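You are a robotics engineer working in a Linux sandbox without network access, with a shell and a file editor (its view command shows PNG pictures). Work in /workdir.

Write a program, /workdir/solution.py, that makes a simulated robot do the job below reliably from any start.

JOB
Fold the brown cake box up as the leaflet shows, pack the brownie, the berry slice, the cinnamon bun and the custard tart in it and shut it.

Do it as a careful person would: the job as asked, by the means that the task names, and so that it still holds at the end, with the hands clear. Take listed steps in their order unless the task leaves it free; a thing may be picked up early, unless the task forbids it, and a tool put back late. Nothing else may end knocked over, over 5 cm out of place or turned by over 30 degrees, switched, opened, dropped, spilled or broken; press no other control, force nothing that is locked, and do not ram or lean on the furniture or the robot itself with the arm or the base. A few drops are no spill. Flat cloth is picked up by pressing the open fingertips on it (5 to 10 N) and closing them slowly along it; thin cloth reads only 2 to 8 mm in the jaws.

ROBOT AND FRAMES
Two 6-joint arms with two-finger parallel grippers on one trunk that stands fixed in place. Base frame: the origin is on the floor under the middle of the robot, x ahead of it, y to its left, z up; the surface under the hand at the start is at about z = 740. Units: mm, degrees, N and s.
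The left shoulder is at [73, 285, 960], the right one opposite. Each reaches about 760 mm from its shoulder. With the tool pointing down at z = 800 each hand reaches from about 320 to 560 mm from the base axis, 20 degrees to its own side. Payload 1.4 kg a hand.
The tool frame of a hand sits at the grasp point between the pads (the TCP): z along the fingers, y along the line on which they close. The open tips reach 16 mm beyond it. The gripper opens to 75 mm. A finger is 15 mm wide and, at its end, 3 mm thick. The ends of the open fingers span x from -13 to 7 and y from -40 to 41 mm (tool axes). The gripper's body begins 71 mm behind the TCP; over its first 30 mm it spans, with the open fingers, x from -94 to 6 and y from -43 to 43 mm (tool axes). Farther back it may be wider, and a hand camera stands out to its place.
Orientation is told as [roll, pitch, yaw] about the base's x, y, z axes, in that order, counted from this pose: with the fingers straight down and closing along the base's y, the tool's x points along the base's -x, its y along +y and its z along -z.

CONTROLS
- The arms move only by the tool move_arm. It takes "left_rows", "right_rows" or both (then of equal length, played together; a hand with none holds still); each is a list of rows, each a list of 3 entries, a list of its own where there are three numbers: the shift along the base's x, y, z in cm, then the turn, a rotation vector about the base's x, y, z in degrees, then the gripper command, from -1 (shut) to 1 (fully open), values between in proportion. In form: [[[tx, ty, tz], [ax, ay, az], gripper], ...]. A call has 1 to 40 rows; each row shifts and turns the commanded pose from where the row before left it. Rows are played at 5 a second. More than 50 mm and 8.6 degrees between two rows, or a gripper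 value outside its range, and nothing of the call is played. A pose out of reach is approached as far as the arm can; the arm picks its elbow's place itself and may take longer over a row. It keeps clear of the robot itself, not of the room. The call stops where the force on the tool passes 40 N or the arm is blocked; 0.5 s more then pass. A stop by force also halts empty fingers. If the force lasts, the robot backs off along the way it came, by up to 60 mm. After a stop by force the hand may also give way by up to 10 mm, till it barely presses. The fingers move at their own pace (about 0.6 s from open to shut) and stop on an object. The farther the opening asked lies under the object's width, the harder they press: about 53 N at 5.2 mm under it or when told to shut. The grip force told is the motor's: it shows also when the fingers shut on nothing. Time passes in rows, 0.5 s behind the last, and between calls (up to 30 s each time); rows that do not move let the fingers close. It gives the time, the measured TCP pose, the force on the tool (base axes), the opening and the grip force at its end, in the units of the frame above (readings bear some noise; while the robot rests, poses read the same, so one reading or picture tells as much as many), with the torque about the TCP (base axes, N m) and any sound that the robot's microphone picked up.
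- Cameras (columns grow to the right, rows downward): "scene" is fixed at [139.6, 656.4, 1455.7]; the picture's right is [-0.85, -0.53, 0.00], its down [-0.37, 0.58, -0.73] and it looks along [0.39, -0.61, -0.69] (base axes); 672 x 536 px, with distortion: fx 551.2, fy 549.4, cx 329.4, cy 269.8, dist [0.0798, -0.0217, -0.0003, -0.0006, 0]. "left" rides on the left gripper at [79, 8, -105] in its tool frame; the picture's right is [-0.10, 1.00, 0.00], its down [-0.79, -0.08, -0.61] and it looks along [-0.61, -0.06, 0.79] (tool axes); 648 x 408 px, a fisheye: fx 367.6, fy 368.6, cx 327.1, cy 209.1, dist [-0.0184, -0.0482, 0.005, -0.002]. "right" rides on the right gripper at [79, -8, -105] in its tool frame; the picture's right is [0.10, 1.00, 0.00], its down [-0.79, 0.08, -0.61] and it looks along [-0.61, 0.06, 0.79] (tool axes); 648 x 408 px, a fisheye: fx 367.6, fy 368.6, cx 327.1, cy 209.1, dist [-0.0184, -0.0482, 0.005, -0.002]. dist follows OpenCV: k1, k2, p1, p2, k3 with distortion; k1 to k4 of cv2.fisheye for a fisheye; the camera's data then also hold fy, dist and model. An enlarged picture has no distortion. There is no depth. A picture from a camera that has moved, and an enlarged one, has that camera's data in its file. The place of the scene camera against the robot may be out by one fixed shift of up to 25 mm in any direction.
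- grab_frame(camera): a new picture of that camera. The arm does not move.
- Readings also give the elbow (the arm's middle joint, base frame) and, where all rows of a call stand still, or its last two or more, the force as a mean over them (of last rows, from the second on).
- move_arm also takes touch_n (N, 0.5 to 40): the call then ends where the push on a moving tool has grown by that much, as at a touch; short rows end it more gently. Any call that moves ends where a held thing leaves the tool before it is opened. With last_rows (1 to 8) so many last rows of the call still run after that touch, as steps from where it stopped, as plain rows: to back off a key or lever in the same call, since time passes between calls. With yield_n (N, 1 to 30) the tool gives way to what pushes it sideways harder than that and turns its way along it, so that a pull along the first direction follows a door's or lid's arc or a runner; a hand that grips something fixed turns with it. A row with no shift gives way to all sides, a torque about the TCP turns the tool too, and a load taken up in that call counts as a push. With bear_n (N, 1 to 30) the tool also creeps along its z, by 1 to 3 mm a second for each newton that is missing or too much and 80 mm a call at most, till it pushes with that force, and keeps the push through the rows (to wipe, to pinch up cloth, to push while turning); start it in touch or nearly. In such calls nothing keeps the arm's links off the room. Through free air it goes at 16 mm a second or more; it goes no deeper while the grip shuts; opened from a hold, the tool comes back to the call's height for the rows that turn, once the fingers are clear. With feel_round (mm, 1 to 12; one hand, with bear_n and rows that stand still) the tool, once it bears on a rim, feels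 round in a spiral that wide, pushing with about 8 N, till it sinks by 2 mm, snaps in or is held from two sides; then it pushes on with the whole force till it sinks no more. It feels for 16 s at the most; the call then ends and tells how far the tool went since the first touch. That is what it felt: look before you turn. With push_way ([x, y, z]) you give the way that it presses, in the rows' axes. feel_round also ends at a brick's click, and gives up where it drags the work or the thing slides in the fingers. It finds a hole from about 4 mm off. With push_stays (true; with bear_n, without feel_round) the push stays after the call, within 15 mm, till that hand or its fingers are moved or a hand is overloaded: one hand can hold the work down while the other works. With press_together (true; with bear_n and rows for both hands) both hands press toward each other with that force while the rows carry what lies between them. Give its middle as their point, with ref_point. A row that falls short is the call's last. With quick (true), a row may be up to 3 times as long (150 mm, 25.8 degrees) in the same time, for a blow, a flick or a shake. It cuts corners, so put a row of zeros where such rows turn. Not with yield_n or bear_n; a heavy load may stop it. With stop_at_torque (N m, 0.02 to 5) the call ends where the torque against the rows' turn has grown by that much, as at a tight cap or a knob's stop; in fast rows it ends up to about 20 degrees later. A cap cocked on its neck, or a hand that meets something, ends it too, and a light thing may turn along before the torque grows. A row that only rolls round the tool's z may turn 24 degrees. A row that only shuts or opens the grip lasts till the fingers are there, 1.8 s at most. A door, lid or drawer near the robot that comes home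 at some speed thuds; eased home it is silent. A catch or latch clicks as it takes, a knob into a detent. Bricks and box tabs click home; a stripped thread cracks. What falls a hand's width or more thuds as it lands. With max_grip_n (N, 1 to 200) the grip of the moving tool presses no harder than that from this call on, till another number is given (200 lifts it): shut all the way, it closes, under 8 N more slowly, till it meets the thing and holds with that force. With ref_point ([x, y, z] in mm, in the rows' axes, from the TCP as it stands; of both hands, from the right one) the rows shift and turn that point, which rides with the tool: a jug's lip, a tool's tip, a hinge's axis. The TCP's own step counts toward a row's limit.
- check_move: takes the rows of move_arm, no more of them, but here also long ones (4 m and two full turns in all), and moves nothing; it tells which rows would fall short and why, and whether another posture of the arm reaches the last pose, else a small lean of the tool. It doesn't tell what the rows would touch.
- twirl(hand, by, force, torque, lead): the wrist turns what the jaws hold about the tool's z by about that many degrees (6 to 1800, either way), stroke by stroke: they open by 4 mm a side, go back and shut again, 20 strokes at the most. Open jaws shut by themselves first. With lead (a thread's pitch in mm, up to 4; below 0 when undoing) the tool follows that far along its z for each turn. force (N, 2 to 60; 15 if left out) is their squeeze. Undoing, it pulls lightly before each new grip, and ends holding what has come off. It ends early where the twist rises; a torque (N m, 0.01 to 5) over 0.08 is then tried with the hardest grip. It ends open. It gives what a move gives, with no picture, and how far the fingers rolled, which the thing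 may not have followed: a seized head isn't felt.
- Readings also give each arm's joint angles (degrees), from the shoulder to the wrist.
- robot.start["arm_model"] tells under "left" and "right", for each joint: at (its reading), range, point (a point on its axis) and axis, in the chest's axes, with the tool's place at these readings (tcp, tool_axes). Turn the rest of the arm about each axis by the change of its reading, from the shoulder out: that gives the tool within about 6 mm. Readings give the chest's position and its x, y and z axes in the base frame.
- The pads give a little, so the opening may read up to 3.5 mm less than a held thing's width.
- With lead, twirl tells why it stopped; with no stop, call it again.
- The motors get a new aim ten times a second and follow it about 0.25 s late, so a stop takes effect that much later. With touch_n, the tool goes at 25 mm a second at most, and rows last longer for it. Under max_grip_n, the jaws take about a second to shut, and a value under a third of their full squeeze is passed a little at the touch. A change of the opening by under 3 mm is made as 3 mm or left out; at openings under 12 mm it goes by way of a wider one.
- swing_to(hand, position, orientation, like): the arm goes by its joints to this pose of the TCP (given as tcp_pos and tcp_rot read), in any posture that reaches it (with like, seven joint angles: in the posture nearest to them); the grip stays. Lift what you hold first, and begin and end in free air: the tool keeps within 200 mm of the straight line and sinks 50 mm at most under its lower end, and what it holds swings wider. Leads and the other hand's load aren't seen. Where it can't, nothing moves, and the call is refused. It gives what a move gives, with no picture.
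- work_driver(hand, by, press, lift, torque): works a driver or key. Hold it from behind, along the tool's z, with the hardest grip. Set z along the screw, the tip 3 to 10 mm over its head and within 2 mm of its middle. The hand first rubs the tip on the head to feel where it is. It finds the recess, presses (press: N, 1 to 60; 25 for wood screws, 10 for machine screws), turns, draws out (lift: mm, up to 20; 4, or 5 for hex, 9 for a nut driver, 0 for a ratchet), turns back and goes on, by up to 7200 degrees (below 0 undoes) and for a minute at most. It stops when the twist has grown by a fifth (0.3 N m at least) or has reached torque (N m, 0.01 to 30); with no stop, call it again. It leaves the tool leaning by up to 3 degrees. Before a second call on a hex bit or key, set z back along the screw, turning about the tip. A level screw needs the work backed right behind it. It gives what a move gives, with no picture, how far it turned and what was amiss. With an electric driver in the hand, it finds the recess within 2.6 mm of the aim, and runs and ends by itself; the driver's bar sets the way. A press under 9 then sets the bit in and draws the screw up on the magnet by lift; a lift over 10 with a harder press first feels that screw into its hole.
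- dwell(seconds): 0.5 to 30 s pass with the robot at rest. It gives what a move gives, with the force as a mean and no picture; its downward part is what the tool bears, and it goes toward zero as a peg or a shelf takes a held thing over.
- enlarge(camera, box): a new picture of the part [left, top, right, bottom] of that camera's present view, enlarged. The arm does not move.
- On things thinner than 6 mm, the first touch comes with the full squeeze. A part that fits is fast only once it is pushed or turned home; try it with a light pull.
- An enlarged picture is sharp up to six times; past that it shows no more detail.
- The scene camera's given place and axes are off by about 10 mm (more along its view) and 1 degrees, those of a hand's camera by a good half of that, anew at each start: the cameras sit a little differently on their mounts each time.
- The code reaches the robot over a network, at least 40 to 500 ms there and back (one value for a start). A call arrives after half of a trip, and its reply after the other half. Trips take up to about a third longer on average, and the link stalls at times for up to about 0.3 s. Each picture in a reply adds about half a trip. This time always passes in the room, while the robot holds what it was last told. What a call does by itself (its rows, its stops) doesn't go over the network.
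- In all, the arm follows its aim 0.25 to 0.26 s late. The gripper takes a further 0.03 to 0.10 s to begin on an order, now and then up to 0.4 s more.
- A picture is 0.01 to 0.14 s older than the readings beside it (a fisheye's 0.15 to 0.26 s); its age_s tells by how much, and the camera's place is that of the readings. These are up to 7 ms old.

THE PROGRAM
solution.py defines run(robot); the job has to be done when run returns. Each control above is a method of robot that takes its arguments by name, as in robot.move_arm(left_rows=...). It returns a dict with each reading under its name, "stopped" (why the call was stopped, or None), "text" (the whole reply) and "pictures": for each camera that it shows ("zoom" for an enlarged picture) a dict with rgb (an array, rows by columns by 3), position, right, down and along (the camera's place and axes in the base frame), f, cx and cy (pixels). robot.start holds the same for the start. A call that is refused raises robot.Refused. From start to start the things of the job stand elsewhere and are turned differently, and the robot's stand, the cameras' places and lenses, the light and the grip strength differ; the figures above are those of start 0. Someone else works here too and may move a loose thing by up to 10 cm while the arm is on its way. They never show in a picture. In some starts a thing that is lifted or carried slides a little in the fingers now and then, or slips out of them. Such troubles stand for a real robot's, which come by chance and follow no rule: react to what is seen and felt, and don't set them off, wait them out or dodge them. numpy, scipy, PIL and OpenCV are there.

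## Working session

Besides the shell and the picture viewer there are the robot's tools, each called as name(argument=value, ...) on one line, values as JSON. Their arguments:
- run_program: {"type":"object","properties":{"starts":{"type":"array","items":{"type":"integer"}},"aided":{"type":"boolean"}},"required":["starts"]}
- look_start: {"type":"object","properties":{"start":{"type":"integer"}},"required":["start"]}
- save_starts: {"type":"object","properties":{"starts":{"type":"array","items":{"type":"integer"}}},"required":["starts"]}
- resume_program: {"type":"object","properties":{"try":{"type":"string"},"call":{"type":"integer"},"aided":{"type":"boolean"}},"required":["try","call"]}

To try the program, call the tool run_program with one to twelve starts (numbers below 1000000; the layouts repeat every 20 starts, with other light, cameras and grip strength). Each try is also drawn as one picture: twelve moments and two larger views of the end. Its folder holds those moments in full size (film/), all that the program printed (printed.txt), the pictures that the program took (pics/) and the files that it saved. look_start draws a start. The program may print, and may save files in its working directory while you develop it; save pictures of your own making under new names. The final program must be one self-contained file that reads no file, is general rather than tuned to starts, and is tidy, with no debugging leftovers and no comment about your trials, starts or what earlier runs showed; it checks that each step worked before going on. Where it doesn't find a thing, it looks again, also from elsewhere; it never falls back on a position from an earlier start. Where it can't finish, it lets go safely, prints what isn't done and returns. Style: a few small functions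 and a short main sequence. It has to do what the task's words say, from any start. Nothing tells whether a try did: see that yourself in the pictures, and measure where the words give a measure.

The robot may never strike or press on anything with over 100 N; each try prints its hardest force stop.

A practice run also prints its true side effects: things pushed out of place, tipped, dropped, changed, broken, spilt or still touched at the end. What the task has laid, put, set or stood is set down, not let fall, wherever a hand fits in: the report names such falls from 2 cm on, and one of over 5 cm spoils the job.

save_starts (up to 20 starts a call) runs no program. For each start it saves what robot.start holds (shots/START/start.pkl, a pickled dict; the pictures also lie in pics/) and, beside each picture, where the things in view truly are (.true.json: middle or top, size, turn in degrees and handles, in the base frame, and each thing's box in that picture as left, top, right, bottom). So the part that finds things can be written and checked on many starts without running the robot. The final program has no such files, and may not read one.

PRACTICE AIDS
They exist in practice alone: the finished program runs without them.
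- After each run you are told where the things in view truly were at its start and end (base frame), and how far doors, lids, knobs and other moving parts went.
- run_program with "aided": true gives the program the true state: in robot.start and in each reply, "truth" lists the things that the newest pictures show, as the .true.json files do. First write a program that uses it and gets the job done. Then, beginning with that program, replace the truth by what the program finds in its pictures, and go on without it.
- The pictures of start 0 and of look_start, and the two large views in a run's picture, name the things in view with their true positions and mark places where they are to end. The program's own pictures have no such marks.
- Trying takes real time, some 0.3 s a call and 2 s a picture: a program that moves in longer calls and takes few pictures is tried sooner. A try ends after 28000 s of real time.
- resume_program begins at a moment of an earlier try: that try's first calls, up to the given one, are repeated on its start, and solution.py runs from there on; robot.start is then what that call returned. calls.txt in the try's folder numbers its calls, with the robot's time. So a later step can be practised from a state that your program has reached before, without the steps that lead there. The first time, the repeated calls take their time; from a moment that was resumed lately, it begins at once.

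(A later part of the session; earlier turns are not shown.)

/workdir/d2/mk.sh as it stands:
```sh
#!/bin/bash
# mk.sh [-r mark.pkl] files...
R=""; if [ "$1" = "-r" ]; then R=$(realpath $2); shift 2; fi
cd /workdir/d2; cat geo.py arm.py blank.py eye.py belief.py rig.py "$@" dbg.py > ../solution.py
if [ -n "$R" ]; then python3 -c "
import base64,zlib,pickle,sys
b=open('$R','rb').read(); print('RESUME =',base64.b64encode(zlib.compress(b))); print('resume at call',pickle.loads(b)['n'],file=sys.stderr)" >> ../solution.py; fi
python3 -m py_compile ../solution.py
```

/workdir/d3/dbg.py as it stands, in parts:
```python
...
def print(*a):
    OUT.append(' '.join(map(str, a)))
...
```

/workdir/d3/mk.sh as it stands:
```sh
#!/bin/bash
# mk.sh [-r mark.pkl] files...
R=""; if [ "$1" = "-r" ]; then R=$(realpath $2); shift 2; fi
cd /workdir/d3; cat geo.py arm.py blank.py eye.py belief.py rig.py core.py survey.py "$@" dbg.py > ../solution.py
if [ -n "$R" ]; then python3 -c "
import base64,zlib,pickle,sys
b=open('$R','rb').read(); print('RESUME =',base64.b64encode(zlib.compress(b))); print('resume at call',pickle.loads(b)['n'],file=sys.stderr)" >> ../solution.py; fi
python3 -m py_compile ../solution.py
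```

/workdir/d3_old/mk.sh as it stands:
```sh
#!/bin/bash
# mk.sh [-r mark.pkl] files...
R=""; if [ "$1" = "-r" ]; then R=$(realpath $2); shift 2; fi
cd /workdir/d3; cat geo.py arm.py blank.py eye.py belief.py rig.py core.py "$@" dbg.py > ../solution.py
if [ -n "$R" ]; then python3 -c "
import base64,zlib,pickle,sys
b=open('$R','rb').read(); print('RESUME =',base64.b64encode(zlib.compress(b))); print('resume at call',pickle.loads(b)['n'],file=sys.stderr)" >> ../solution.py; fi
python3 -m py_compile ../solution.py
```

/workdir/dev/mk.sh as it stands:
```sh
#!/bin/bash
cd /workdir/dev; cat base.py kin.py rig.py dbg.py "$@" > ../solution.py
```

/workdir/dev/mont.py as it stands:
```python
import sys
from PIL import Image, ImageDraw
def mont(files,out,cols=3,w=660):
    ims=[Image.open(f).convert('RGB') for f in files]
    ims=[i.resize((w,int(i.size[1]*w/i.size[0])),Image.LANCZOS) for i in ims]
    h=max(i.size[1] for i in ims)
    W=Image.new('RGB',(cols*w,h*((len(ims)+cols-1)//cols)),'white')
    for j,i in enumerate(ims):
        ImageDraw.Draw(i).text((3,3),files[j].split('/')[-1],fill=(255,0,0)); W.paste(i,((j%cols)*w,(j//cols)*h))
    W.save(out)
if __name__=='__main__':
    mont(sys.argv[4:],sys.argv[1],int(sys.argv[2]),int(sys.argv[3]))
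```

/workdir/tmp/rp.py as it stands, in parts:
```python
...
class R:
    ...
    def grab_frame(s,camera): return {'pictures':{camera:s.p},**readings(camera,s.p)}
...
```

View /workdir/tmp/m.png

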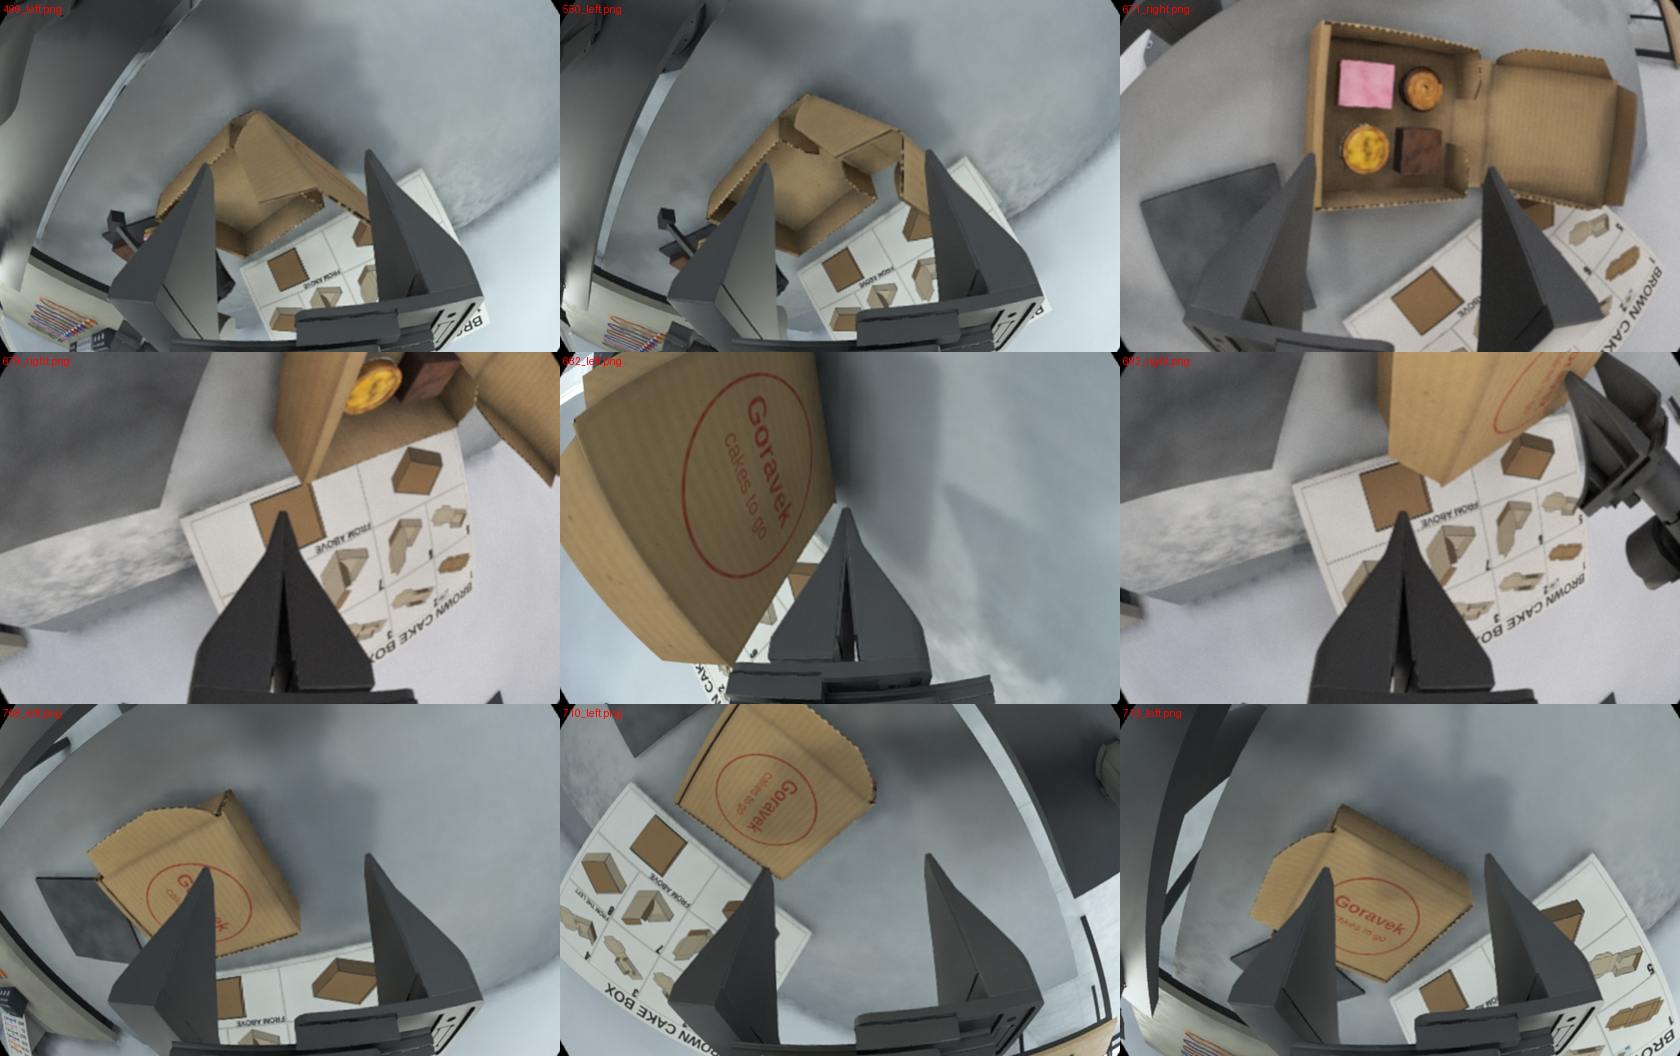

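```bash
cd /workdir && cat d3/survey.py d3/flaps.py
```

```text
# ---------------------------------------------------------------- the table

CELL = 3.0
GRID = np.stack(np.meshgrid(np.arange(100, 860, CELL), np.arange(-520, 640, CELL), [TABLE + 4], indexing='ij'), -1)[:, :, 0]


def top_view(views, grid):
    """The colours at a grid of points, each from the nearest camera that shows it, as shares of the table's colour; else NaN."""
    colours, nearest = np.full(grid.shape, np.nan), np.full(grid.shape[:2], np.inf)
    for pic, camera in views:
        P = apply(inv(camera), grid)
        far, uv = np.linalg.norm(P, axis=2), project(pic, P)
        seen = (sample(np.pad(pic['clear'], 1).astype(np.float32), uv + 1) > 0.99) & (P[..., 2] > 0.6 * far)
        rgb = sample(pic['colour'], uv) + 5
        plain = rgb[seen & (np.ptp(rgb, axis=2) < 0.2 * rgb.mean(2)) & (far < 1.3 * far[seen].min(initial=999) + 20)]
        if len(plain) > 200:
            use = seen & (far < nearest)
            colours[use], nearest[use] = rgb[use] / np.median(plain[plain[:, 1] >= np.percentile(plain[:, 1], 35)], axis=0), far[use]
    return colours


def frame_round(points):
    """The frame and the half sizes of the smallest rectangle round points on the table."""
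    middle, size, turn = cv2.minAreaRect(points[:, :2].astype(np.float32))
    return pose([*middle, TABLE], rot(Z, turn)), np.array(size) / 2


def leaflet_in(P):
    """The leaflet as a solid: it leans back from the straight edge that it shows to the robot."""
    ways = [rot(Z, a) @ X for a in range(-50, 51)]
    way = max(ways, key=lambda way: np.sum(P @ way < np.percentile(P @ way, 1) + 15))
    frame = pose(TABLE * Z + (np.percentile(P @ way, 1) - 5) * way, np.column_stack([way, np.cross(Z, way), Z]))
    x, y, _ = apply(inv(frame), P).T
    return block([0, y[x < 30].min() - 15, -50], [150, y[x < 30].max() + 15, 290], frame @ pose(R=rot(Y, 15)))


def table_edge_in(light, bare, start):
    """The x, toward the robot from start, where the brightness first changes all along y."""
    change = cv2.dilate(np.nan_to_num(np.abs(light[2:] - light[:-2])), np.ones((5, 1), np.uint8))
    counted, x = (bare & grown(np.isfinite(light), -2))[1:-1], GRID[1:-1, 0, 0]
    share = ((change > 0.07) & counted).sum(1) / (counted.sum(1) + 40)
    return x[(x < start) & (share > 0.5)].max(initial=GRID[0, 0, 0]) - 5


def furnish(rig, views):
    """Finds the leaflet, the slate and the table's edge in pictures of the table."""
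    colours, box = top_view(views, GRID), rig.belief.box()
    light, warmth = np.log(colours.mean(2)), np.log(colours[..., 0] / colours[..., 2])
    local = np.dstack([apply(inv(box), GRID)[..., :2], np.ones(light.shape + (2,))])
    blank = np.any([(local @ planes.T).max(2) < 12 for planes, _, _ in SHAPES.values()], axis=0)
    vivid, dark = grown((np.ptp(colours, axis=2) > 0.3 * colours.max(2)) & ~blank, -2), (light < -0.45) & ~blank
    slates = [p for p in patches(grown(grown(dark | grown(vivid, 3), -4), 4)) if 1500 < p.sum() < 7000 and (p & dark).sum() > 0.3 * p.sum()]
    if not slates:
        raise Trouble('the slate is not found')
    slate = max(slates, key=lambda p: (p & vivid).sum())
    rig.slate, half = frame_round(GRID[slate])
    rig.food = [block([*-half, 0], [*half, 9], rig.slate), block([*(12 - half), 0], [*(half - 12), 35], rig.slate)]
    paper = grown(grown((light + 4 * warmth > 0.22) & ~blank & ~grown(slate, 5) & (GRID[..., 0] > box[0, 3]), -5), 5)
    paper = max(patches(paper), key=lambda p: (p & vivid).sum(), default=paper)
    if paper.sum() > 500:
        rig.leaflet = [leaflet_in(GRID[paper])]
    rig.table_edge = table_edge_in(light, ~blank & ~grown(slate, 3), box[0, 3] - 40)
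    return colours, slate, paper  # DEBUG


def table_views(rig):
    """Goes over the table with the hand cameras; gives each picture with its camera's pose, and whether it showed the box."""
    for hand, x, y, turn in (('left', 370, 260, -90), ('left', 370, 450, -90), ('left', 370, 80, -90), ('right', 370, -80, -75), ('right', 400, -280, 0)):
        if hand not in rig.busy:
            park(rig, OTHER[hand])
            travel(rig, hand, ik(hand, pose([x, y, TABLE + 225], rot(Z, turn) @ DOWN)), 75)
            found = rig.look(hand, shifted=0, spans=(0, 130) if rig.belief.spread('box')[0] < 50 else (250,))
            yield rig.view, found


def survey(rig):
    rig.look('left', spans=(250,))
    views, found = zip(*table_views(rig))
    if not any(found):
        raise Trouble('the box is not found')
    furnish(rig, views)
    print('edge', rig.table_edge, 'slate', untwist(rig.slate)[[0, 1, 5]], len(rig.leaflet), found, bstr(rig.belief))  # DEBUG


def view_tracks(x, y, bearing, box, angles):
    """Looks down past the fingertips at a point of the box; from higher up, the hand has to slant away from its shoulder."""
    at = apply(box, [x, y, 0])
    axis = np.cross(unit([at[0] - 60, at[1] - 300, 0]), Z)
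    for (height, slant), turn in product(((215, 0), (185, 0), (250, 0), (250, 10), (250, 16)), (0, 20, -20, 40, -40)):
        way = box[:3, :3] @ rot(Z, bearing + turn) @ X
        yield (turn, height, slant), [[(hinge(at, axis, slant) @ tool_pose(at + height * (Z - 0.49 * way), -Z, -way), 75)]]


def glance(rig, tracks, enough, shifted):
    """Looks at the box with the left hand's camera from the end of one of these tracks. False if it is not seen."""
    room, key, _ = roomiest(choices(rig, 'left', tracks), other_arm(rig, 'left'), enough)
    with suppress(Trouble):
        if room > 0:
            go_to(rig, 'left', tracks, key)
            return rig.look('left', shifted)
    return False


def inspect(rig):
    """Looks down on the box, from one side after another, till its place and its creases are known."""
    belief, seen = rig.belief, False
    on_lid = set(belief.unsure()) & set(family('back')) or belief.angles()['lid'] > 15
    aside = {(('side', 1),): 60, (('side', -1),): -35}.get(tuple(belief.unsure()), 0)  # brings a side wall's end out from behind the fingers
    for view in ((0, 130, 0), (0, 130, 50), (0, 100, -50)) if on_lid else ((aside, 0, -90), (0, 0, 0), (0, 0, 70)):
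        seen = glance(rig, partial(view_tracks, *view), 55 if on_lid else 30, 0 if seen else 10) or seen
        for crease, angle in belief.angles().items():
            belief.loosen(crease, 8 * (angle > 10 and not seen))
        if seen and not belief.unsure():
            break
    if not seen:
        belief.loosen('box', [60, 60, 0, 0, 0, 15])
        if not any(found for _, found in table_views(rig)):
            raise Trouble('the box is lost')
    compare(belief)  # DEBUG


def past(rig, crease, angle):
    """The test that a crease is known to be folded this far, but for some slack."""
    return lambda slack=0: rig.belief.angles()[crease] > angle - slack and rig.belief.spread(crease)[0] < 5 + slack


def until(rig, task, done, step, tries=5):
    """Tries a step, and looks at the box after each try, till it is done. After the last few tries a little less will do."""
    for attempt in range(tries + 1):
        if done(2 * max(0, attempt + 4 - tries)):
            return
        if attempt == tries:
            raise Trouble(f'could not {task}')
        try:
            step(attempt)
        except Trouble as trouble:
            print(f'Another try to {task}: {trouble}.')
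            let_go(rig)
        with suppress(Trouble):
            inspect(rig)


# ---------------------------------------------------------------- ears and wings

def flap_pose(name, r, z, lean, c):
    """The tool's pose on the flat blank, pointing along a flap's crease, r out from it and z inward of the card."""
    _, at, axis, _ = PANELS[name]
    way, station = (-name[1] * X, 120) if name[0] == 'ear' else (-Y, 282)
    out = np.cross(Z, axis)
    return tool_pose([*at, CARD / 2] - station * way + r * out + z * Z, rot(np.cross(way, out), lean) @ way, c * out)


def roll_tracks(name, mosts, box, angles):
    """Pinches a flap, turns it about its crease and back to where it will rest, and lets go."""
    carrier, radius = (('side', name[1]), 46) if name[0] == 'ear' else ('back', 32)
    for most, ahead, raised, lean, c in product(mosts, (12, 30), (0, 20, -15) if carrier == 'back' else (0, -8), (0, -20, 15, -35), (-1, 1)):
        def at(a, f=1):
            return box @ folded({**angles, carrier: angles[carrier] + raised * f, name: a})[name] @ flap_pose(name, radius + 2 * c, 0, lean, c)

        now, rest = angles[name] + ahead, 0.6 * most - 6
        yield (most, ahead, raised, lean, c), (
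            [(back(at(now, 0), 50), 62), (at(now, 0), 62)], [(at(a, min(1, i / 6)), 0) for i, a in enumerate(np.linspace(now, most, 13))],
            [(at(a, f), 0) for a, f in zip(np.linspace(most, rest, 7), np.linspace(1, 0, 7))], [(at(rest, 0), 28), (back(at(rest, 0), 50), 28)])


def fork_tracks(name, box, angles):
    """Straddles the lid, clear of the tuck, and sweeps a wing down on it, going on for the arms' give."""
    for lean, c in product((0, -25, 25), (-1, 1)):
        def at(r, inside, outside, out=0):
            return back(box @ folded(angles)['lid'] @ flap_pose(name, r + 6 * c, (inside - outside) / 2, lean, c), out), inside + outside

        yield (lean, c), ([at(12, 40, 28, 75), at(50, 34, 28, 45), at(50, 30, 28)], [at(18, 32, 28), at(-1, 34, 26), at(-19, 31, 16), at(-34, 22, 11)],
                          [at(-28, 44, 20), at(12, 48, 20), at(37, 48, 20), at(37, 48, 20, 45), at(12, 40, 28, 75)])


def reach_flap(rig, name, tracks):
    """Brings the open left hand to a flap; gives the rest of its track."""
    moving = family(wall_of(name))
    come, *rest = approach(rig, 'left', tracks, choose(rig, 'left', tracks, moving))
    follow(rig, 'left', come, step=20)
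    for crease in moving:
        rig.belief.loosen(crease, 12 if PANELS[crease][0] == name else {'back': 7, 'lid': 7, 'tuck': 4.5}.get(crease, 1.5))
    now = rig.belief.angles()[name]
    rig.belief.expect(name, (now + 95) / 2, abs(95 - now) / 4 + 6)
    return rest


def roll_flap(rig, name, tracks, force=0, rest=None):
    """Rolls a flap over, bearing down with that force. If it stays in the fingers, it should spring back to about that rest."""
    turn, unturn, leave = reach_flap(rig, name, tracks)
    pinch(rig, 'left')
    follow(rig, 'left', turn[:-3], -min(force, 10) * Z, step=12, turn=6)
    follow(rig, 'left', turn[-3:], -force * Z, step=12, turn=6)
    print('  rolled %.0f w%.1f' % (tang(name), rig.width('left')), rig.push('left').round())  # DEBUG
    if rest and rig.width('left') > 1.2:
        rig.belief.expect(name, rest, 7)
    follow(rig, 'left', unturn, step=12)
    rig.grip('left', leave[0][1], wait=2)
    follow(rig, 'left', leave, step=20)


def squeeze_flap(rig, name):
    sweep, leave = reach_flap(rig, name, partial(fork_tracks, name))
    follow(rig, 'left', sweep, step=8)
    pinch(rig, 'left', 30)
    print('  squeezed %.0f w%.1f' % (tang(name), rig.width('left')))  # DEBUG
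    if 3.8 < rig.width('left') < 10:
        rig.belief.expect(name, 97, 7)
    rig.grip('left', leave[0][1], max_grip_n=200, wait=2)
    follow(rig, 'left', leave, step=15)


def fold_ear(rig, name, attempt):
    tracks = partial(roll_tracks, name, (166,) if rig.belief.angles()[name] > 45 else (166, 120))
    make_room(rig, [tracks], family(wall_of(name)))
    roll_flap(rig, name, tracks, 10)


def fold_ears(rig):
    for name in product(['ear'], (-1, 1), (1, -1)):
        until(rig, 'fold an ear in', past(rig, name, 85), partial(fold_ear, rig, name), 7)
```

```bash
cd /workdir && cat > tmp/peek.py <<'E'
def run(robot):
    seen = {}
    for r in (robot.start, robot.grab_frame(camera='scene'), robot.grab_frame(camera='left'), robot.grab_frame(camera='right')):
        for t in r.get('truth') or []:
            seen[t['name'].replace('brown cake box', '').strip()] = t.get('now', (t.get('centre'), t.get('yaw')))
    print(seen)
E
cp tmp/peek.py solution.py; R=runs/116_start360/pics; ls $R | grep png | awk -F_ '$1>500 && $1<530' | tr '\n' ' '; python3 dev/mont.py tmp/m.png 3 560 $R/5[01]?_right.png $R/520_right.png
```

```text
501_left.png 503_left.png 509_right.png 511_right.png 513_right.png 515_right.png 519_right.png 521_right.png 523_right.png 525_right.png Traceback (most recent call last):
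  File "/workdir/dev/mont.py", line 12, in <module>
    mont(sys.argv[4:],sys.argv[1],int(sys.argv[2]),int(sys.argv[3]))
    ~~~~^^^^^^^^^^^^^^^^^^^^^^^^^^^^^^^^^^^^^^^^^^^^^^^^^^^^^^^^^^^^
  File "/workdir/dev/mont.py", line 4, in mont
    ims=[Image.open(f).convert('RGB') for f in files]
         ~~~~~~~~~~^^^
    fp = builtins.open(filename, "rb")
FileNotFoundError: [Errno 2] No such file or directory: 'runs/116_start360/pics/520_right.png'
```

resume_program(try="116_start366", call=615, aided=true)

```text
start 366: the program ran to its end; ended at 1194 s after 3 calls; force stops 0; side effects: none; picture: runs/117_start366/film.png
truly, at the start (base frame, mm): brown cake box middle [374.0, 293.0, 741.0], turned -22.0 degrees; brownie middle [354.0, -113.0, 759.0], turned 72.0 degrees; brown cake box inside top [375.0, 295.0, 743.0], turned -22.0 degrees; berry slice middle [384.0, -29.0, 759.0], turned 66.0 degrees; cinnamon bun middle [442.0, -145.0, 761.0], turned 89.0 degrees; custard tart middle [471.0, -62.0, 759.0], turned 69.0 degrees; brown cake box front wall middle [330.0, 185.0, 741.0], turned to -0.0 degrees (shut 90.0, open 0.0); brown cake box wall top middle [319.0, 158.0, 741.0], turned to -0.0 degrees (shut 90.0, open 0.0); brown cake box inner wall middle [309.0, 132.0, 741.0], turned to 0.0 degrees (shut 90.0, open 0.0); brown cake box left front ear middle [226.0, 227.0, 741.0], turned to -0.0 degrees (shut 90.0, open 0.0); brown cake box right front ear middle [434.0, 142.0, 741.0], turned to -0.0 degrees (shut 90.0, open 0.0); brown cake box left side middle [270.0, 336.0, 741.0], turned to 0.0 degrees (shut 90.0, open 0.0); brown cake box right side middle [478.0, 251.0, 741.0], turned to 0.0 degrees (shut 90.0, open 0.0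); brown cake box back wall middle [418.0, 402.0, 741.0], turned to -0.0 degrees (shut 90.0, open 0.0); brown cake box left back ear middle [314.0, 444.0, 741.0], turned to 0.0 degrees (shut 90.0, open 0.0); brown cake box right back ear middle [522.0, 360.0, 741.0], turned to 0.0 degrees (shut 90.0, open 0.0)
truly, at the end (base frame, mm): brown cake box middle [380.0, 157.0, 741.0], turned -33.0 degrees; brownie middle [431.0, 168.0, 754.0], turned 57.0 degrees; brown cake box inside top [380.0, 158.0, 743.0], turned -33.0 degrees; berry slice middle [333.0, 146.0, 754.0], turned 147.0 degrees; cinnamon bun middle [370.0, 205.0, 756.0], turned -137.0 degrees; custard tart middle [393.0, 113.0, 754.0], turned 81.0 degrees; brown cake box wall top middle [331.0, 83.0, 793.0], turned to 84.0 degrees (shut 90.0, open 0.0); brown cake box inner wall middle [333.0, 86.0, 768.0], turned to 95.2 degrees (shut 90.0, open 0.0); brown cake box front wall middle [329.0, 80.0, 767.0], turned to 89.5 degrees (shut 90.0, open 0.0); brown cake box right side middle [452.0, 109.0, 767.0], turned to 89.0 degrees (shut 90.0, open 0.0); brown cake box left side middle [307.0, 204.0, 767.0], turned to 89.6 degrees (shut 90.0, open 0.0); brown cake box right back ear middle [476.0, 197.0, 767.0], turned to 93.9 degrees (shut 90.0, open 0.0); brown cake box left lid wing middle [399.0, 350.0, 841.0], turned to 68.8 degrees (shut 90.0, open 0.0); serving slate middle [413.0, -87.0, 744.0], turned 69.0 degrees; brown cake box left back ear middle [381.0, 265.0, 767.0], turned to 84.4 degrees (shut 90.0, open 0.0); brown cake box right lid wing middle [540.0, 256.0, 841.0], turned to 96.4 degrees (shut 90.0, open 0.0)
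truly, parts that move: brown cake box front wall turns from 90 (shut) to 0 (open) degrees: -0 at the start, -0 to 90.7 on the way, 89.5 at the end; brown cake box wall top turns from 90 (shut) to 0 (open) degrees: -0 at the start, -0 to 98.3 on the way, 84 at the end; brown cake box inner wall turns from 90 (shut) to 0 (open) degrees: 0 at the start, 0 to 107.1 on the way, 95.2 at the end; brown cake box left front ear turns from 90 (shut) to 0 (open) degrees: -0 at the start, -0.3 to 162.1 on the way, 89.6 at the end; brown cake box right front ear turns from 90 (shut) to 0 (open) degrees: -0 at the start, -24.2 to 162.6 on the way, 89.6 at the end; brown cake box left side turns from 90 (shut) to 0 (open) degrees: 0 at the start, 0 to 134.3 on the way, 89.6 at the end; brown cake box right side turns from 90 (shut) to 0 (open) degrees: 0 at the start, 0 to 149.1 on the way, 89 at the end; brown cake box back wall turns from 90 (shut) to 0 (open) degrees: -0 at the start, -1 to 88 on the way, 14.3 at the end
{'': ([380.0, 157.0, 741.0], -33.0), 'brownie': ([431.0, 168.0, 754.0], 57.0), 'inside': (None, -33.0), 'berry slice': ([333.0, 146.0, 754.0], 147.0), 'cinnamon bun': ([370.0, 205.0, 756.0], -137.0), 'custard tart': ([393.0, 113.0, 754.0], 81.0), 'wall top': 84.0, 'inner wall': 95.2, 'front wall': 89.5, 'right front ear': 89.6, 'left front ear': 89.6, 'right side': 89.0, 'left side': 89.6, 'right back ear': 93.9, 'left lid wing': 68.8, 'serving slate': ([413.0, -87.0, 744.0], 69.0), 'left back ear': 84.4, 'right lid wing': 96.4}
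```

View /workdir/tmp/m.png

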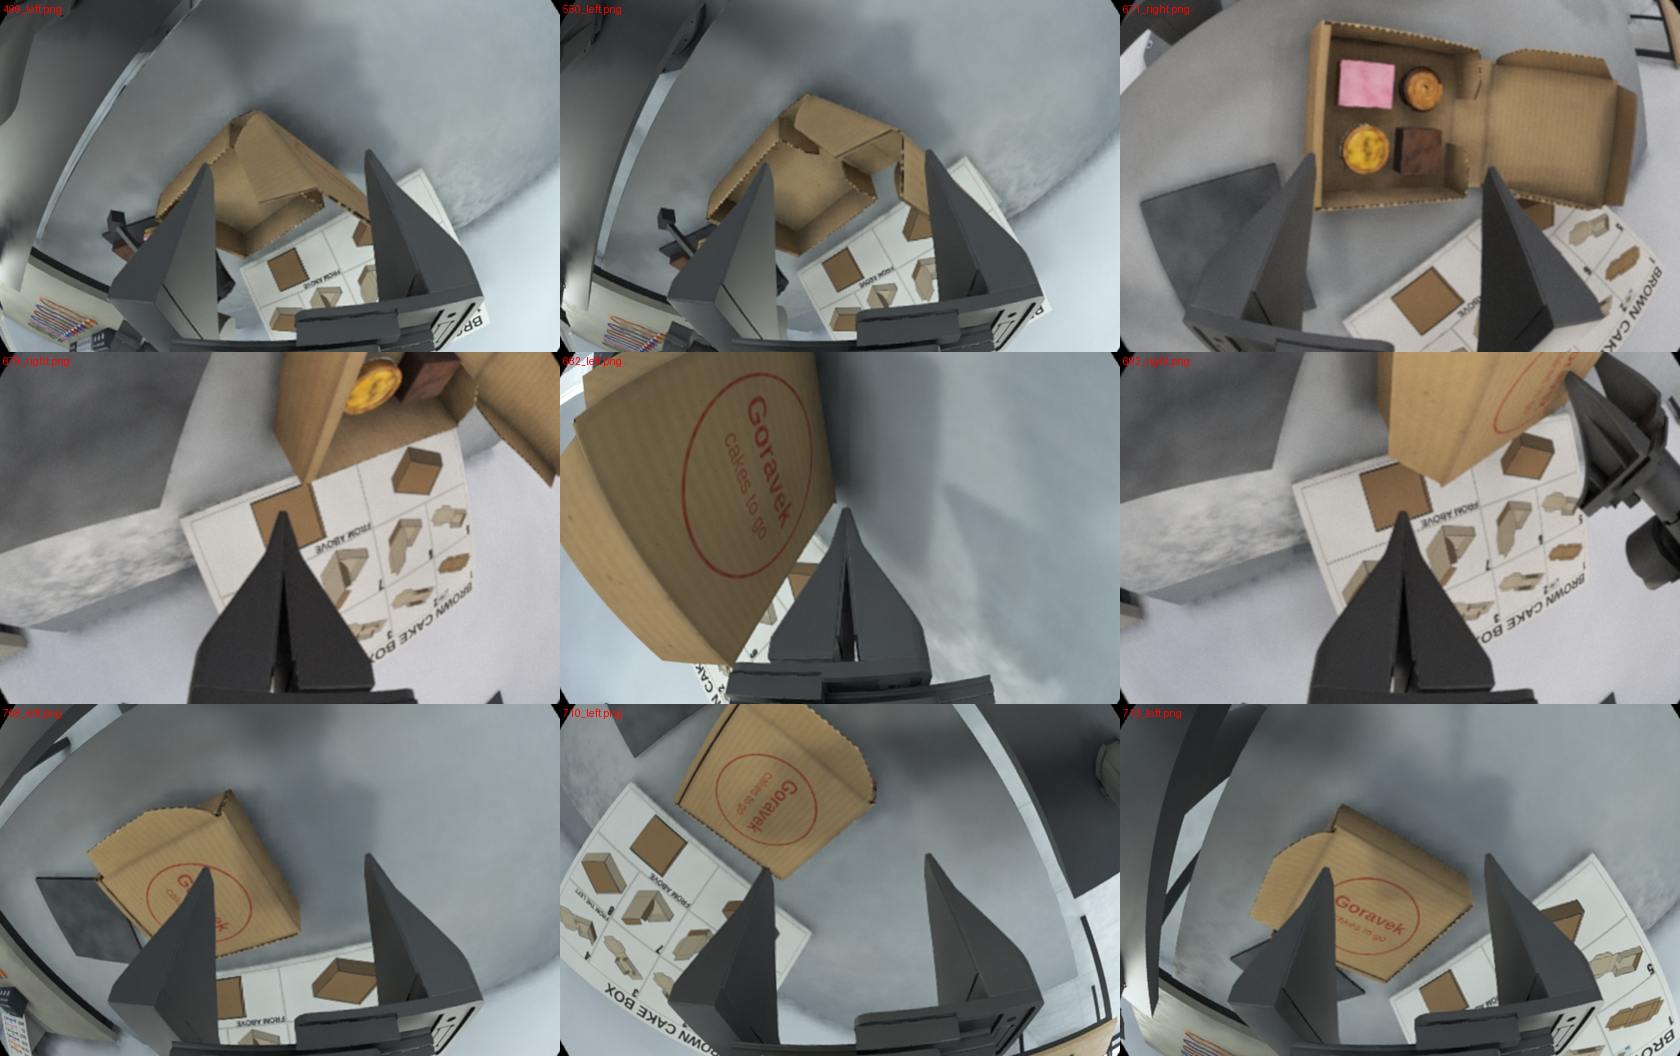

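```bash
cd /workdir && R=runs/116_start360/pics; python3 dev/mont.py tmp/m.png 2 648 $R/509_right.png $R/511_right.png $R/513_right.png $R/515_right.png; R=runs/116_start366/pics; python3 dev/mont.py tmp/m2.png 3 560 $R/502_left.png $R/509_left.png $R/534_left.png $R/540_left.png $R/555_right.png $R/612_right.png
```

```text
(no output)
```

View /workdir/tmp/m.png

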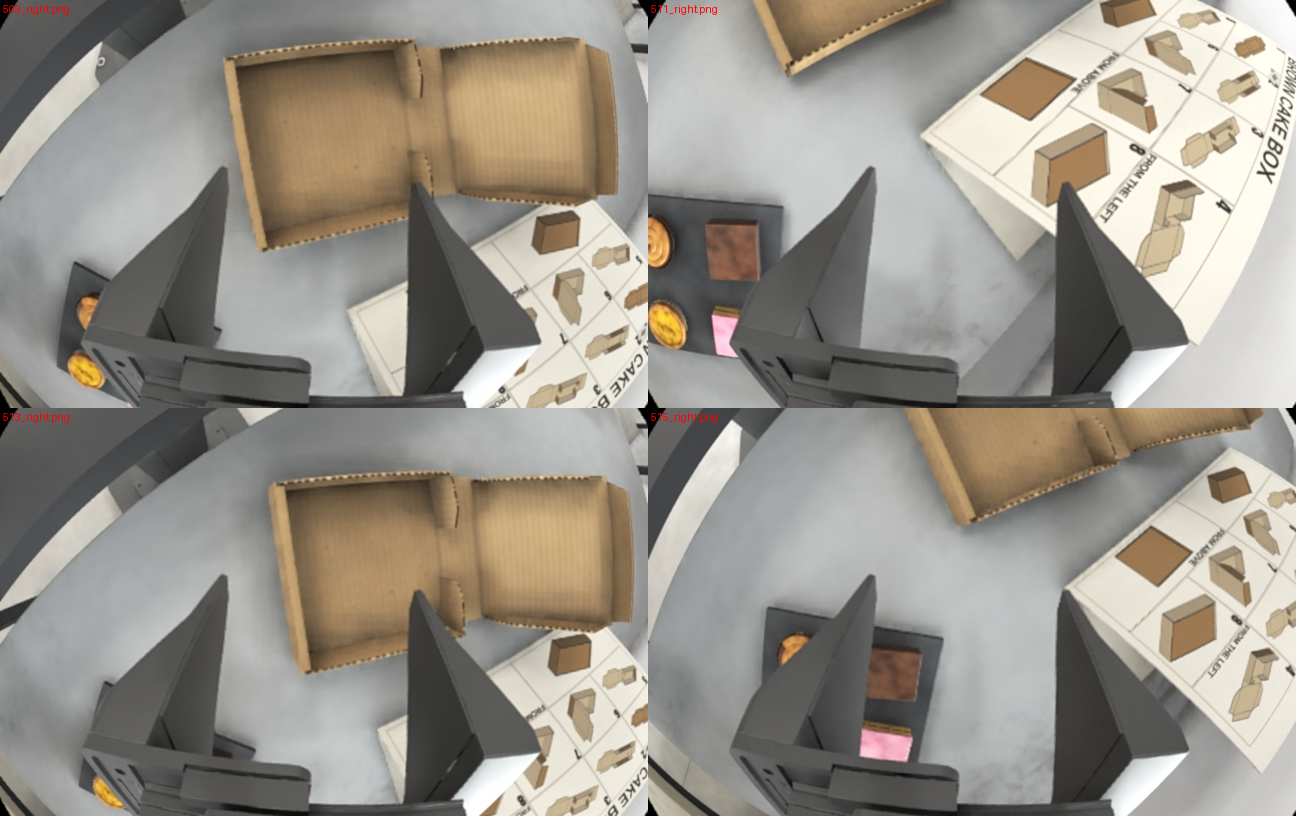

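View /workdir/tmp/m2.png

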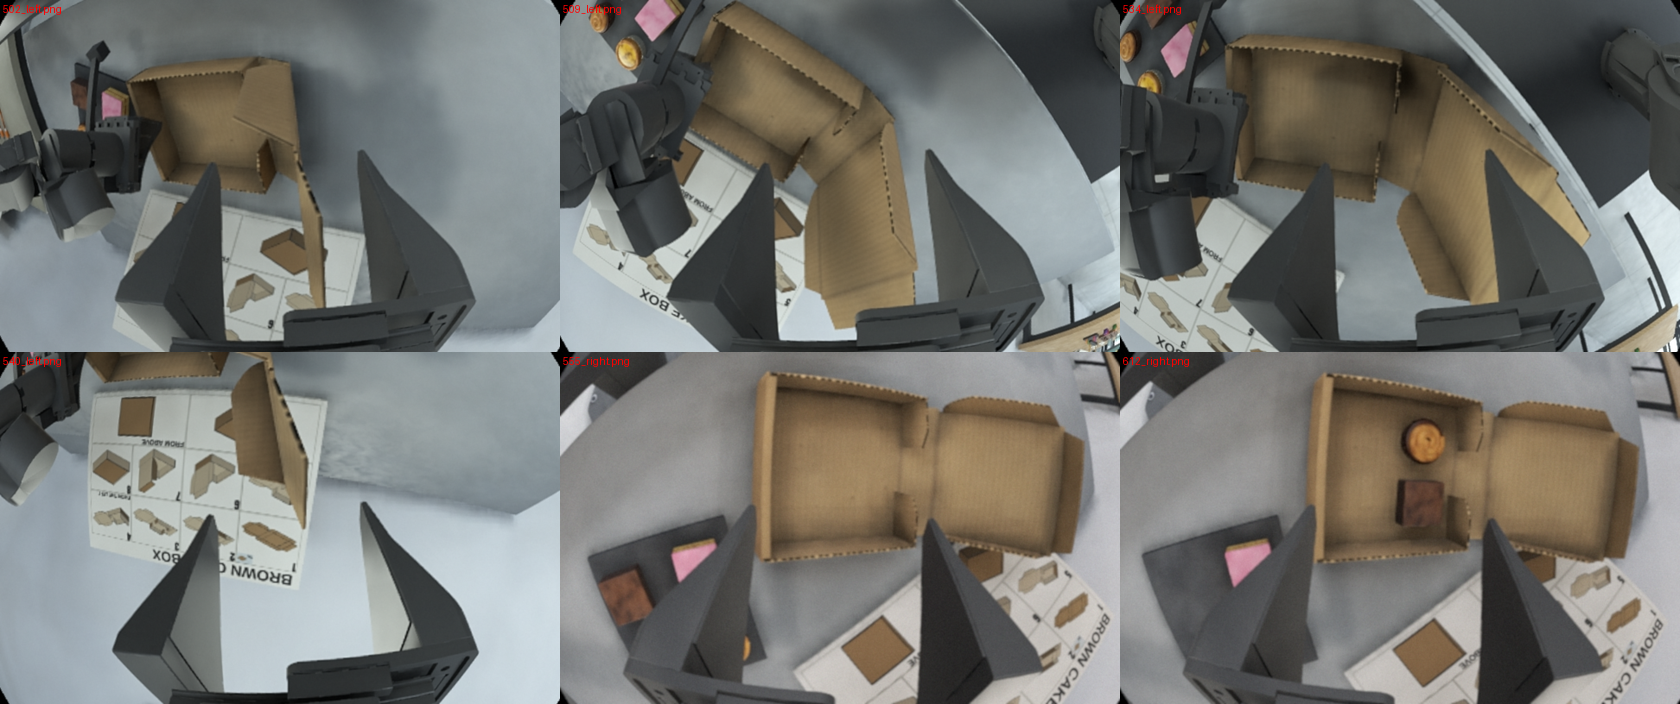

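```bash
cd /workdir && cat d3/all.sh; d3/all.sh; wc solution.py; ls tmp/*.py | tr '\n' ' '; cat runs/116_start360/pics/00[4-9]*.json | head -30; ls runs/116_start360/pics | head -20
```

```text
#!/bin/bash
# all.sh [mark.pkl]
cd /workdir; F="carry.py sides.py flaps.py front.py lid.py $(cd d3; ls cakes.py close.py 2>/dev/null) e2.py"
if [ -n "$1" ]; then d3/mk.sh -r $1 $F; else d3/mk.sh $F; fi; python3 -m pyflakes solution.py 2>/dev/null | grep -v "redefinition\|RESUME"
  2033  13939 103593 solution.py
tmp/b1.py tmp/c1.py tmp/c2.py tmp/c3.py tmp/c4.py tmp/c5.py tmp/c6.py tmp/c7.py tmp/c8.py tmp/c9.py tmp/cakes_before_exp.py tmp/cakes_old.py tmp/cs1.py tmp/cs2.py tmp/cs3.py tmp/cs4.py tmp/cs5.py tmp/cs6.py tmp/dr1.py tmp/e.py tmp/ed.py tmp/f1.py tmp/f2.py tmp/fc1.py tmp/fc2.py tmp/final_try.py tmp/final_v1.py tmp/final_v2.py tmp/final_v3.py tmp/final_v4.py tmp/final_v5.py tmp/final_v6.py tmp/fing.py tmp/fing2.py tmp/fing3.py tmp/fing4.py tmp/fitout.py tmp/g1.py tmp/geo.py tmp/h1.py tmp/k1.py tmp/kin0.py tmp/l1.py tmp/l2.py tmp/l3.py tmp/lay.py tmp/lays.py tmp/lg.py tmp/m1.py tmp/m2.py tmp/m3.py tmp/maps.py tmp/o1.py tmp/o2.py tmp/o3.py tmp/o4.py tmp/o5.py tmp/o6.py tmp/o7.py tmp/o8.py tmp/ortho.py tmp/p1.py tmp/p10.py tmp/p2.py tmp/p3.py tmp/p4.py tmp/p5.py tmp/p6.py tmp/p7.py tmp/p8.py tmp/p9.py tmp/peek.py tmp/q.py tmp/q1.py tmp/q2.py tmp/q3.py tmp/q4.py tmp/q5.py tmp/r1.py tmp/r2.py tmp/rp.py tmp/s1.py tmp/sh1.py tmp/sv.py tmp/t.py tmp/t1.py tmp/t2.py tmp/t3.py tmp/t4.py tmp/t5.py tmp/tl.py tmp/tr.py tmp/tr1.py tmp/verify.py tmp/w1.py tmp/wb1.py tmp/wb2.py tmp/wb3.py {"position": [377.4, 339.1, 1070.4], "right": [0.9954, -0.0952, -0.0021], "down": [-0.074, -0.787, 0.6125], "along": [-0.06, -0.6096, -0.7905], "f": 367.6, "cx": 327.1, "cy": 209.1, "fy": 368.6, "dist": [-0.0184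, -0.0482, 0.005, -0.002], "model": "fisheye", "age_s": 0.169}{"position": [378.1, 530.4, 1071.9], "right": [0.9956, -0.0934, -0.0016], "down": [-0.0731, -0.7897, 0.6092], "along": [-0.0581, -0.6064, -0.7931], "f": 367.6, "cx": 327.1, "cy": 209.1, "fy": 368.6, "dist": [-0.0184, -0.0482, 0.005, -0.002], "model": "fisheye", "age_s": 0.165}000_left.json
000_left.png
000_right.json
000_right.png
000_scene.json
000_scene.png
001_left.json
001_left.png
005_left.json
005_left.png
008_left.json
008_left.png
010_left.json
010_left.png
014_right.json
014_right.png
017_right.json
017_right.png
021_left.json
021_left.png
```

run_program(starts=[366,360], aided=true)

```text
start 366: the program ran to its end; ended at 1407 s after 712 calls; force stops 2, the hardest at 48 N; side effects: none; picture: runs/118_start366/film.png
truly, at the start (base frame, mm): brown cake box middle [374.0, 293.0, 741.0], turned -22.0 degrees; brownie middle [354.0, -113.0, 759.0], turned 72.0 degrees; brown cake box inside top [375.0, 295.0, 743.0], turned -22.0 degrees; berry slice middle [384.0, -29.0, 759.0], turned 66.0 degrees; cinnamon bun middle [442.0, -145.0, 761.0], turned 89.0 degrees; custard tart middle [471.0, -62.0, 759.0], turned 69.0 degrees; brown cake box front wall middle [330.0, 185.0, 741.0], turned to -0.0 degrees (shut 90.0, open 0.0); brown cake box wall top middle [319.0, 158.0, 741.0], turned to -0.0 degrees (shut 90.0, open 0.0); brown cake box inner wall middle [309.0, 132.0, 741.0], turned to 0.0 degrees (shut 90.0, open 0.0); brown cake box left front ear middle [226.0, 227.0, 741.0], turned to -0.0 degrees (shut 90.0, open 0.0); brown cake box right front ear middle [434.0, 142.0, 741.0], turned to -0.0 degrees (shut 90.0, open 0.0); brown cake box left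 side middle [270.0, 336.0, 741.0], turned to 0.0 degrees (shut 90.0, open 0.0); brown cake box right side middle [478.0, 251.0, 741.0], turned to 0.0 degrees (shut 90.0, open 0.0); brown cake box back wall middle [418.0, 402.0, 741.0], turned to -0.0 degrees (shut 90.0, open 0.0); brown cake box left back ear middle [314.0, 444.0, 741.0], turned to 0.0 degrees (shut 90.0, open 0.0); brown cake box right back ear middle [522.0, 360.0, 741.0], turned to 0.0 degrees (shut 90.0, open 0.0)
truly, at the end (base frame, mm): brown cake box back wall middle [395.0, 236.0, 767.0], turned to 87.7 degrees (shut 90.0, open 0.0); brown cake box left lid wing middle [319.0, 145.0, 769.0], turned to 96.4 degrees (shut 90.0, open 0.0); brown cake box lid middle [398.0, 151.0, 789.0], turned to 94.5 degrees (shut 90.0, open 0.0); brown cake box left side middle [312.0, 141.0, 767.0], turned to 89.6 degrees (shut 90.0, open 0.0); brown cake box right side middle [485.0, 147.0, 767.0], turned to 89.6 degrees (shut 90.0, open 0.0); brown cake box wall top middle [402.0, 55.0, 793.0], turned to 83.4 degrees (shut 90.0, open 0.0); brown cake box inner wall middle [401.0, 59.0, 768.0], turned to 95.7 degrees (shut 90.0, open 0.0); brown cake box front wall middle [402.0, 52.0, 767.0], turned to 89.5 degrees (shut 90.0, open 0.0); leaflet middle [681.0, 178.0, 873.0], turned -91.0 degrees
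truly, parts that move: brown cake box front wall turns from 90 (shut) to 0 (open) degrees: -0 at the start, -0 to 90.8 on the way, 89.5 at the end; brown cake box wall top turns from 90 (shut) to 0 (open) degrees: -0 at the start, -0 to 98.2 on the way, 83.4 at the end; brown cake box inner wall turns from 90 (shut) to 0 (open) degrees: 0 at the start, 0 to 108.2 on the way, 95.7 at the end; brown cake box left front ear turns from 90 (shut) to 0 (open) degrees: -0 at the start, -0 to 163.3 on the way, 89.6 at the end; brown cake box right front ear turns from 90 (shut) to 0 (open) degrees: -0 at the start, -24.8 to 159.5 on the way, 89.6 at the end; brown cake box left side turns from 90 (shut) to 0 (open) degrees: 0 at the start, 0 to 130.8 on the way, 89.6 at the end; brown cake box right side turns from 90 (shut) to 0 (open) degrees: 0 at the start, 0 to 149.4 on the way, 89.6 at the end; brown cake box back wall turns from 90 (shut) to 0 (open) degrees: -0 at the start, -0.7 to 90.5 on the way, 87.7 at the end
a 0s b 578s c 803s d 900s e 973s f 1124s g 1323s h 1407s | 2 retries

start 360: the program ran to its end; ended at 1251 s after 602 calls; force stops 1, the hardest at 47 N; side effects: none; picture: runs/118_start360/film.png
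truly, at the start (base frame, mm): brown cake box middle [326.0, 50.0, 741.0], turned -36.0 degrees; brownie middle [448.0, -179.0, 759.0], turned -60.0 degrees; brown cake box inside top [327.0, 51.0, 743.0], turned -36.0 degrees; berry slice middle [490.0, -258.0, 759.0], turned -66.0 degrees; cinnamon bun middle [365.0, -223.0, 761.0], turned -43.0 degrees; custard tart middle [407.0, -300.0, 759.0], turned -63.0 degrees; brown cake box left side middle [235.0, 115.0, 741.0], turned to 0.0 degrees (shut 90.0, open 0.0); brown cake box front wall middle [258.0, -46.0, 741.0], turned to -0.0 degrees (shut 90.0, open 0.0); brown cake box left front ear middle [167.0, 20.0, 741.0], turned to -0.0 degrees (shut 90.0, open 0.0); brown cake box wall top middle [241.0, -69.0, 741.0], turned to -0.0 degrees (shut 90.0, open 0.0); brown cake box inner wall middle [224.0, -92.0, 741.0], turned to 0.0 degrees (shut 90.0, open 0.0); brown cake box right side middle [417.0, -16.0, 741.0], turned to 0.0 degrees (shut 90.0, open 0.0); brown cake box back wall middle [395.0, 145.0, 741.0], turned to -0.0 degrees (shut 90.0, open 0.0); brown cake box right front ear middle [349.0, -111.0, 741.0], turned to -0.0 degrees (shut 90.0, open 0.0); brown cake box left back ear middle [304.0, 210.0, 741.0], turned to 0.0 degrees (shut 90.0, open 0.0); serving slate middle [428.0, -240.0, 744.0], turned -63.0 degrees
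truly, at the end (base frame, mm): brown cake box middle [367.0, 100.0, 741.0], turned -25.0 degrees; brownie middle [448.0, -179.0, 759.0], turned -60.0 degrees; brown cake box inside top [368.0, 101.0, 743.0], turned -25.0 degrees; berry slice middle [490.0, -258.0, 759.0], turned -66.0 degrees; cinnamon bun middle [365.0, -223.0, 761.0], turned -43.0 degrees; custard tart middle [407.0, -300.0, 759.0], turned -63.0 degrees; brown cake box wall top middle [330.0, 19.0, 793.0], turned to 83.8 degrees (shut 90.0, open 0.0); brown cake box front wall middle [329.0, 16.0, 767.0], turned to 89.5 degrees (shut 90.0, open 0.0); brown cake box inner wall middle [332.0, 23.0, 768.0], turned to 95.4 degrees (shut 90.0, open 0.0); brown cake box right side middle [446.0, 63.0, 767.0], turned to 89.0 degrees (shut 90.0, open 0.0); serving slate middle [428.0, -240.0, 744.0], turned -63.0 degrees; brown cake box left lid wing middle [365.0, 285.0, 843.0], turned to 96.3 degrees (shut 90.0, open 0.0); brown cake box lid flap middle [457.0, 296.0, 924.0], turned to 59.2 degrees (shut 90.0, open 0.0); brown cake box right back ear middle [457.0, 155.0, 767.0], turned to 89.9 degrees (shut 90.0, open 0.0); brown cake box left side middle [289.0, 136.0, 767.0], turned to 89.6 degrees (shut 90.0, open 0.0); brown cake box right lid wing middle [510.0, 219.0, 843.0], turned to 96.5 degrees (shut 90.0, open 0.0)
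truly, parts that move: brown cake box left side turns from 90 (shut) to 0 (open) degrees: 0 at the start, 0 to 130.9 on the way, 89.6 at the end; brown cake box front wall turns from 90 (shut) to 0 (open) degrees: -0 at the start, -0 to 90.7 on the way, 89.5 at the end; brown cake box left front ear turns from 90 (shut) to 0 (open) degrees: -0 at the start, -0 to 165.7 on the way, 89.6 at the end; brown cake box wall top turns from 90 (shut) to 0 (open) degrees: -0 at the start, -0 to 98.2 on the way, 83.8 at the end; brown cake box inner wall turns from 90 (shut) to 0 (open) degrees: 0 at the start, 0 to 109.5 on the way, 95.4 at the end; brown cake box right side turns from 90 (shut) to 0 (open) degrees: 0 at the start, 0 to 148.7 on the way, 89 at the end; brown cake box back wall turns from 90 (shut) to 0 (open) degrees: -0 at the start, -1.6 to 90.5 on the way, 15.8 at the end; brown cake box right front ear turns from 90 (shut) to 0 (open) degrees: -0 at the start, -24.7 to 163 on the way, 89.6 at the end
a 0s b 454s c 636s d 733s e 806s f 1007s | 15 retries CRASH Trouble('could not pack the cakes') [('pack_cakes', 1817)] T[367 100 741 -25.0 back=16 lid=44]
```

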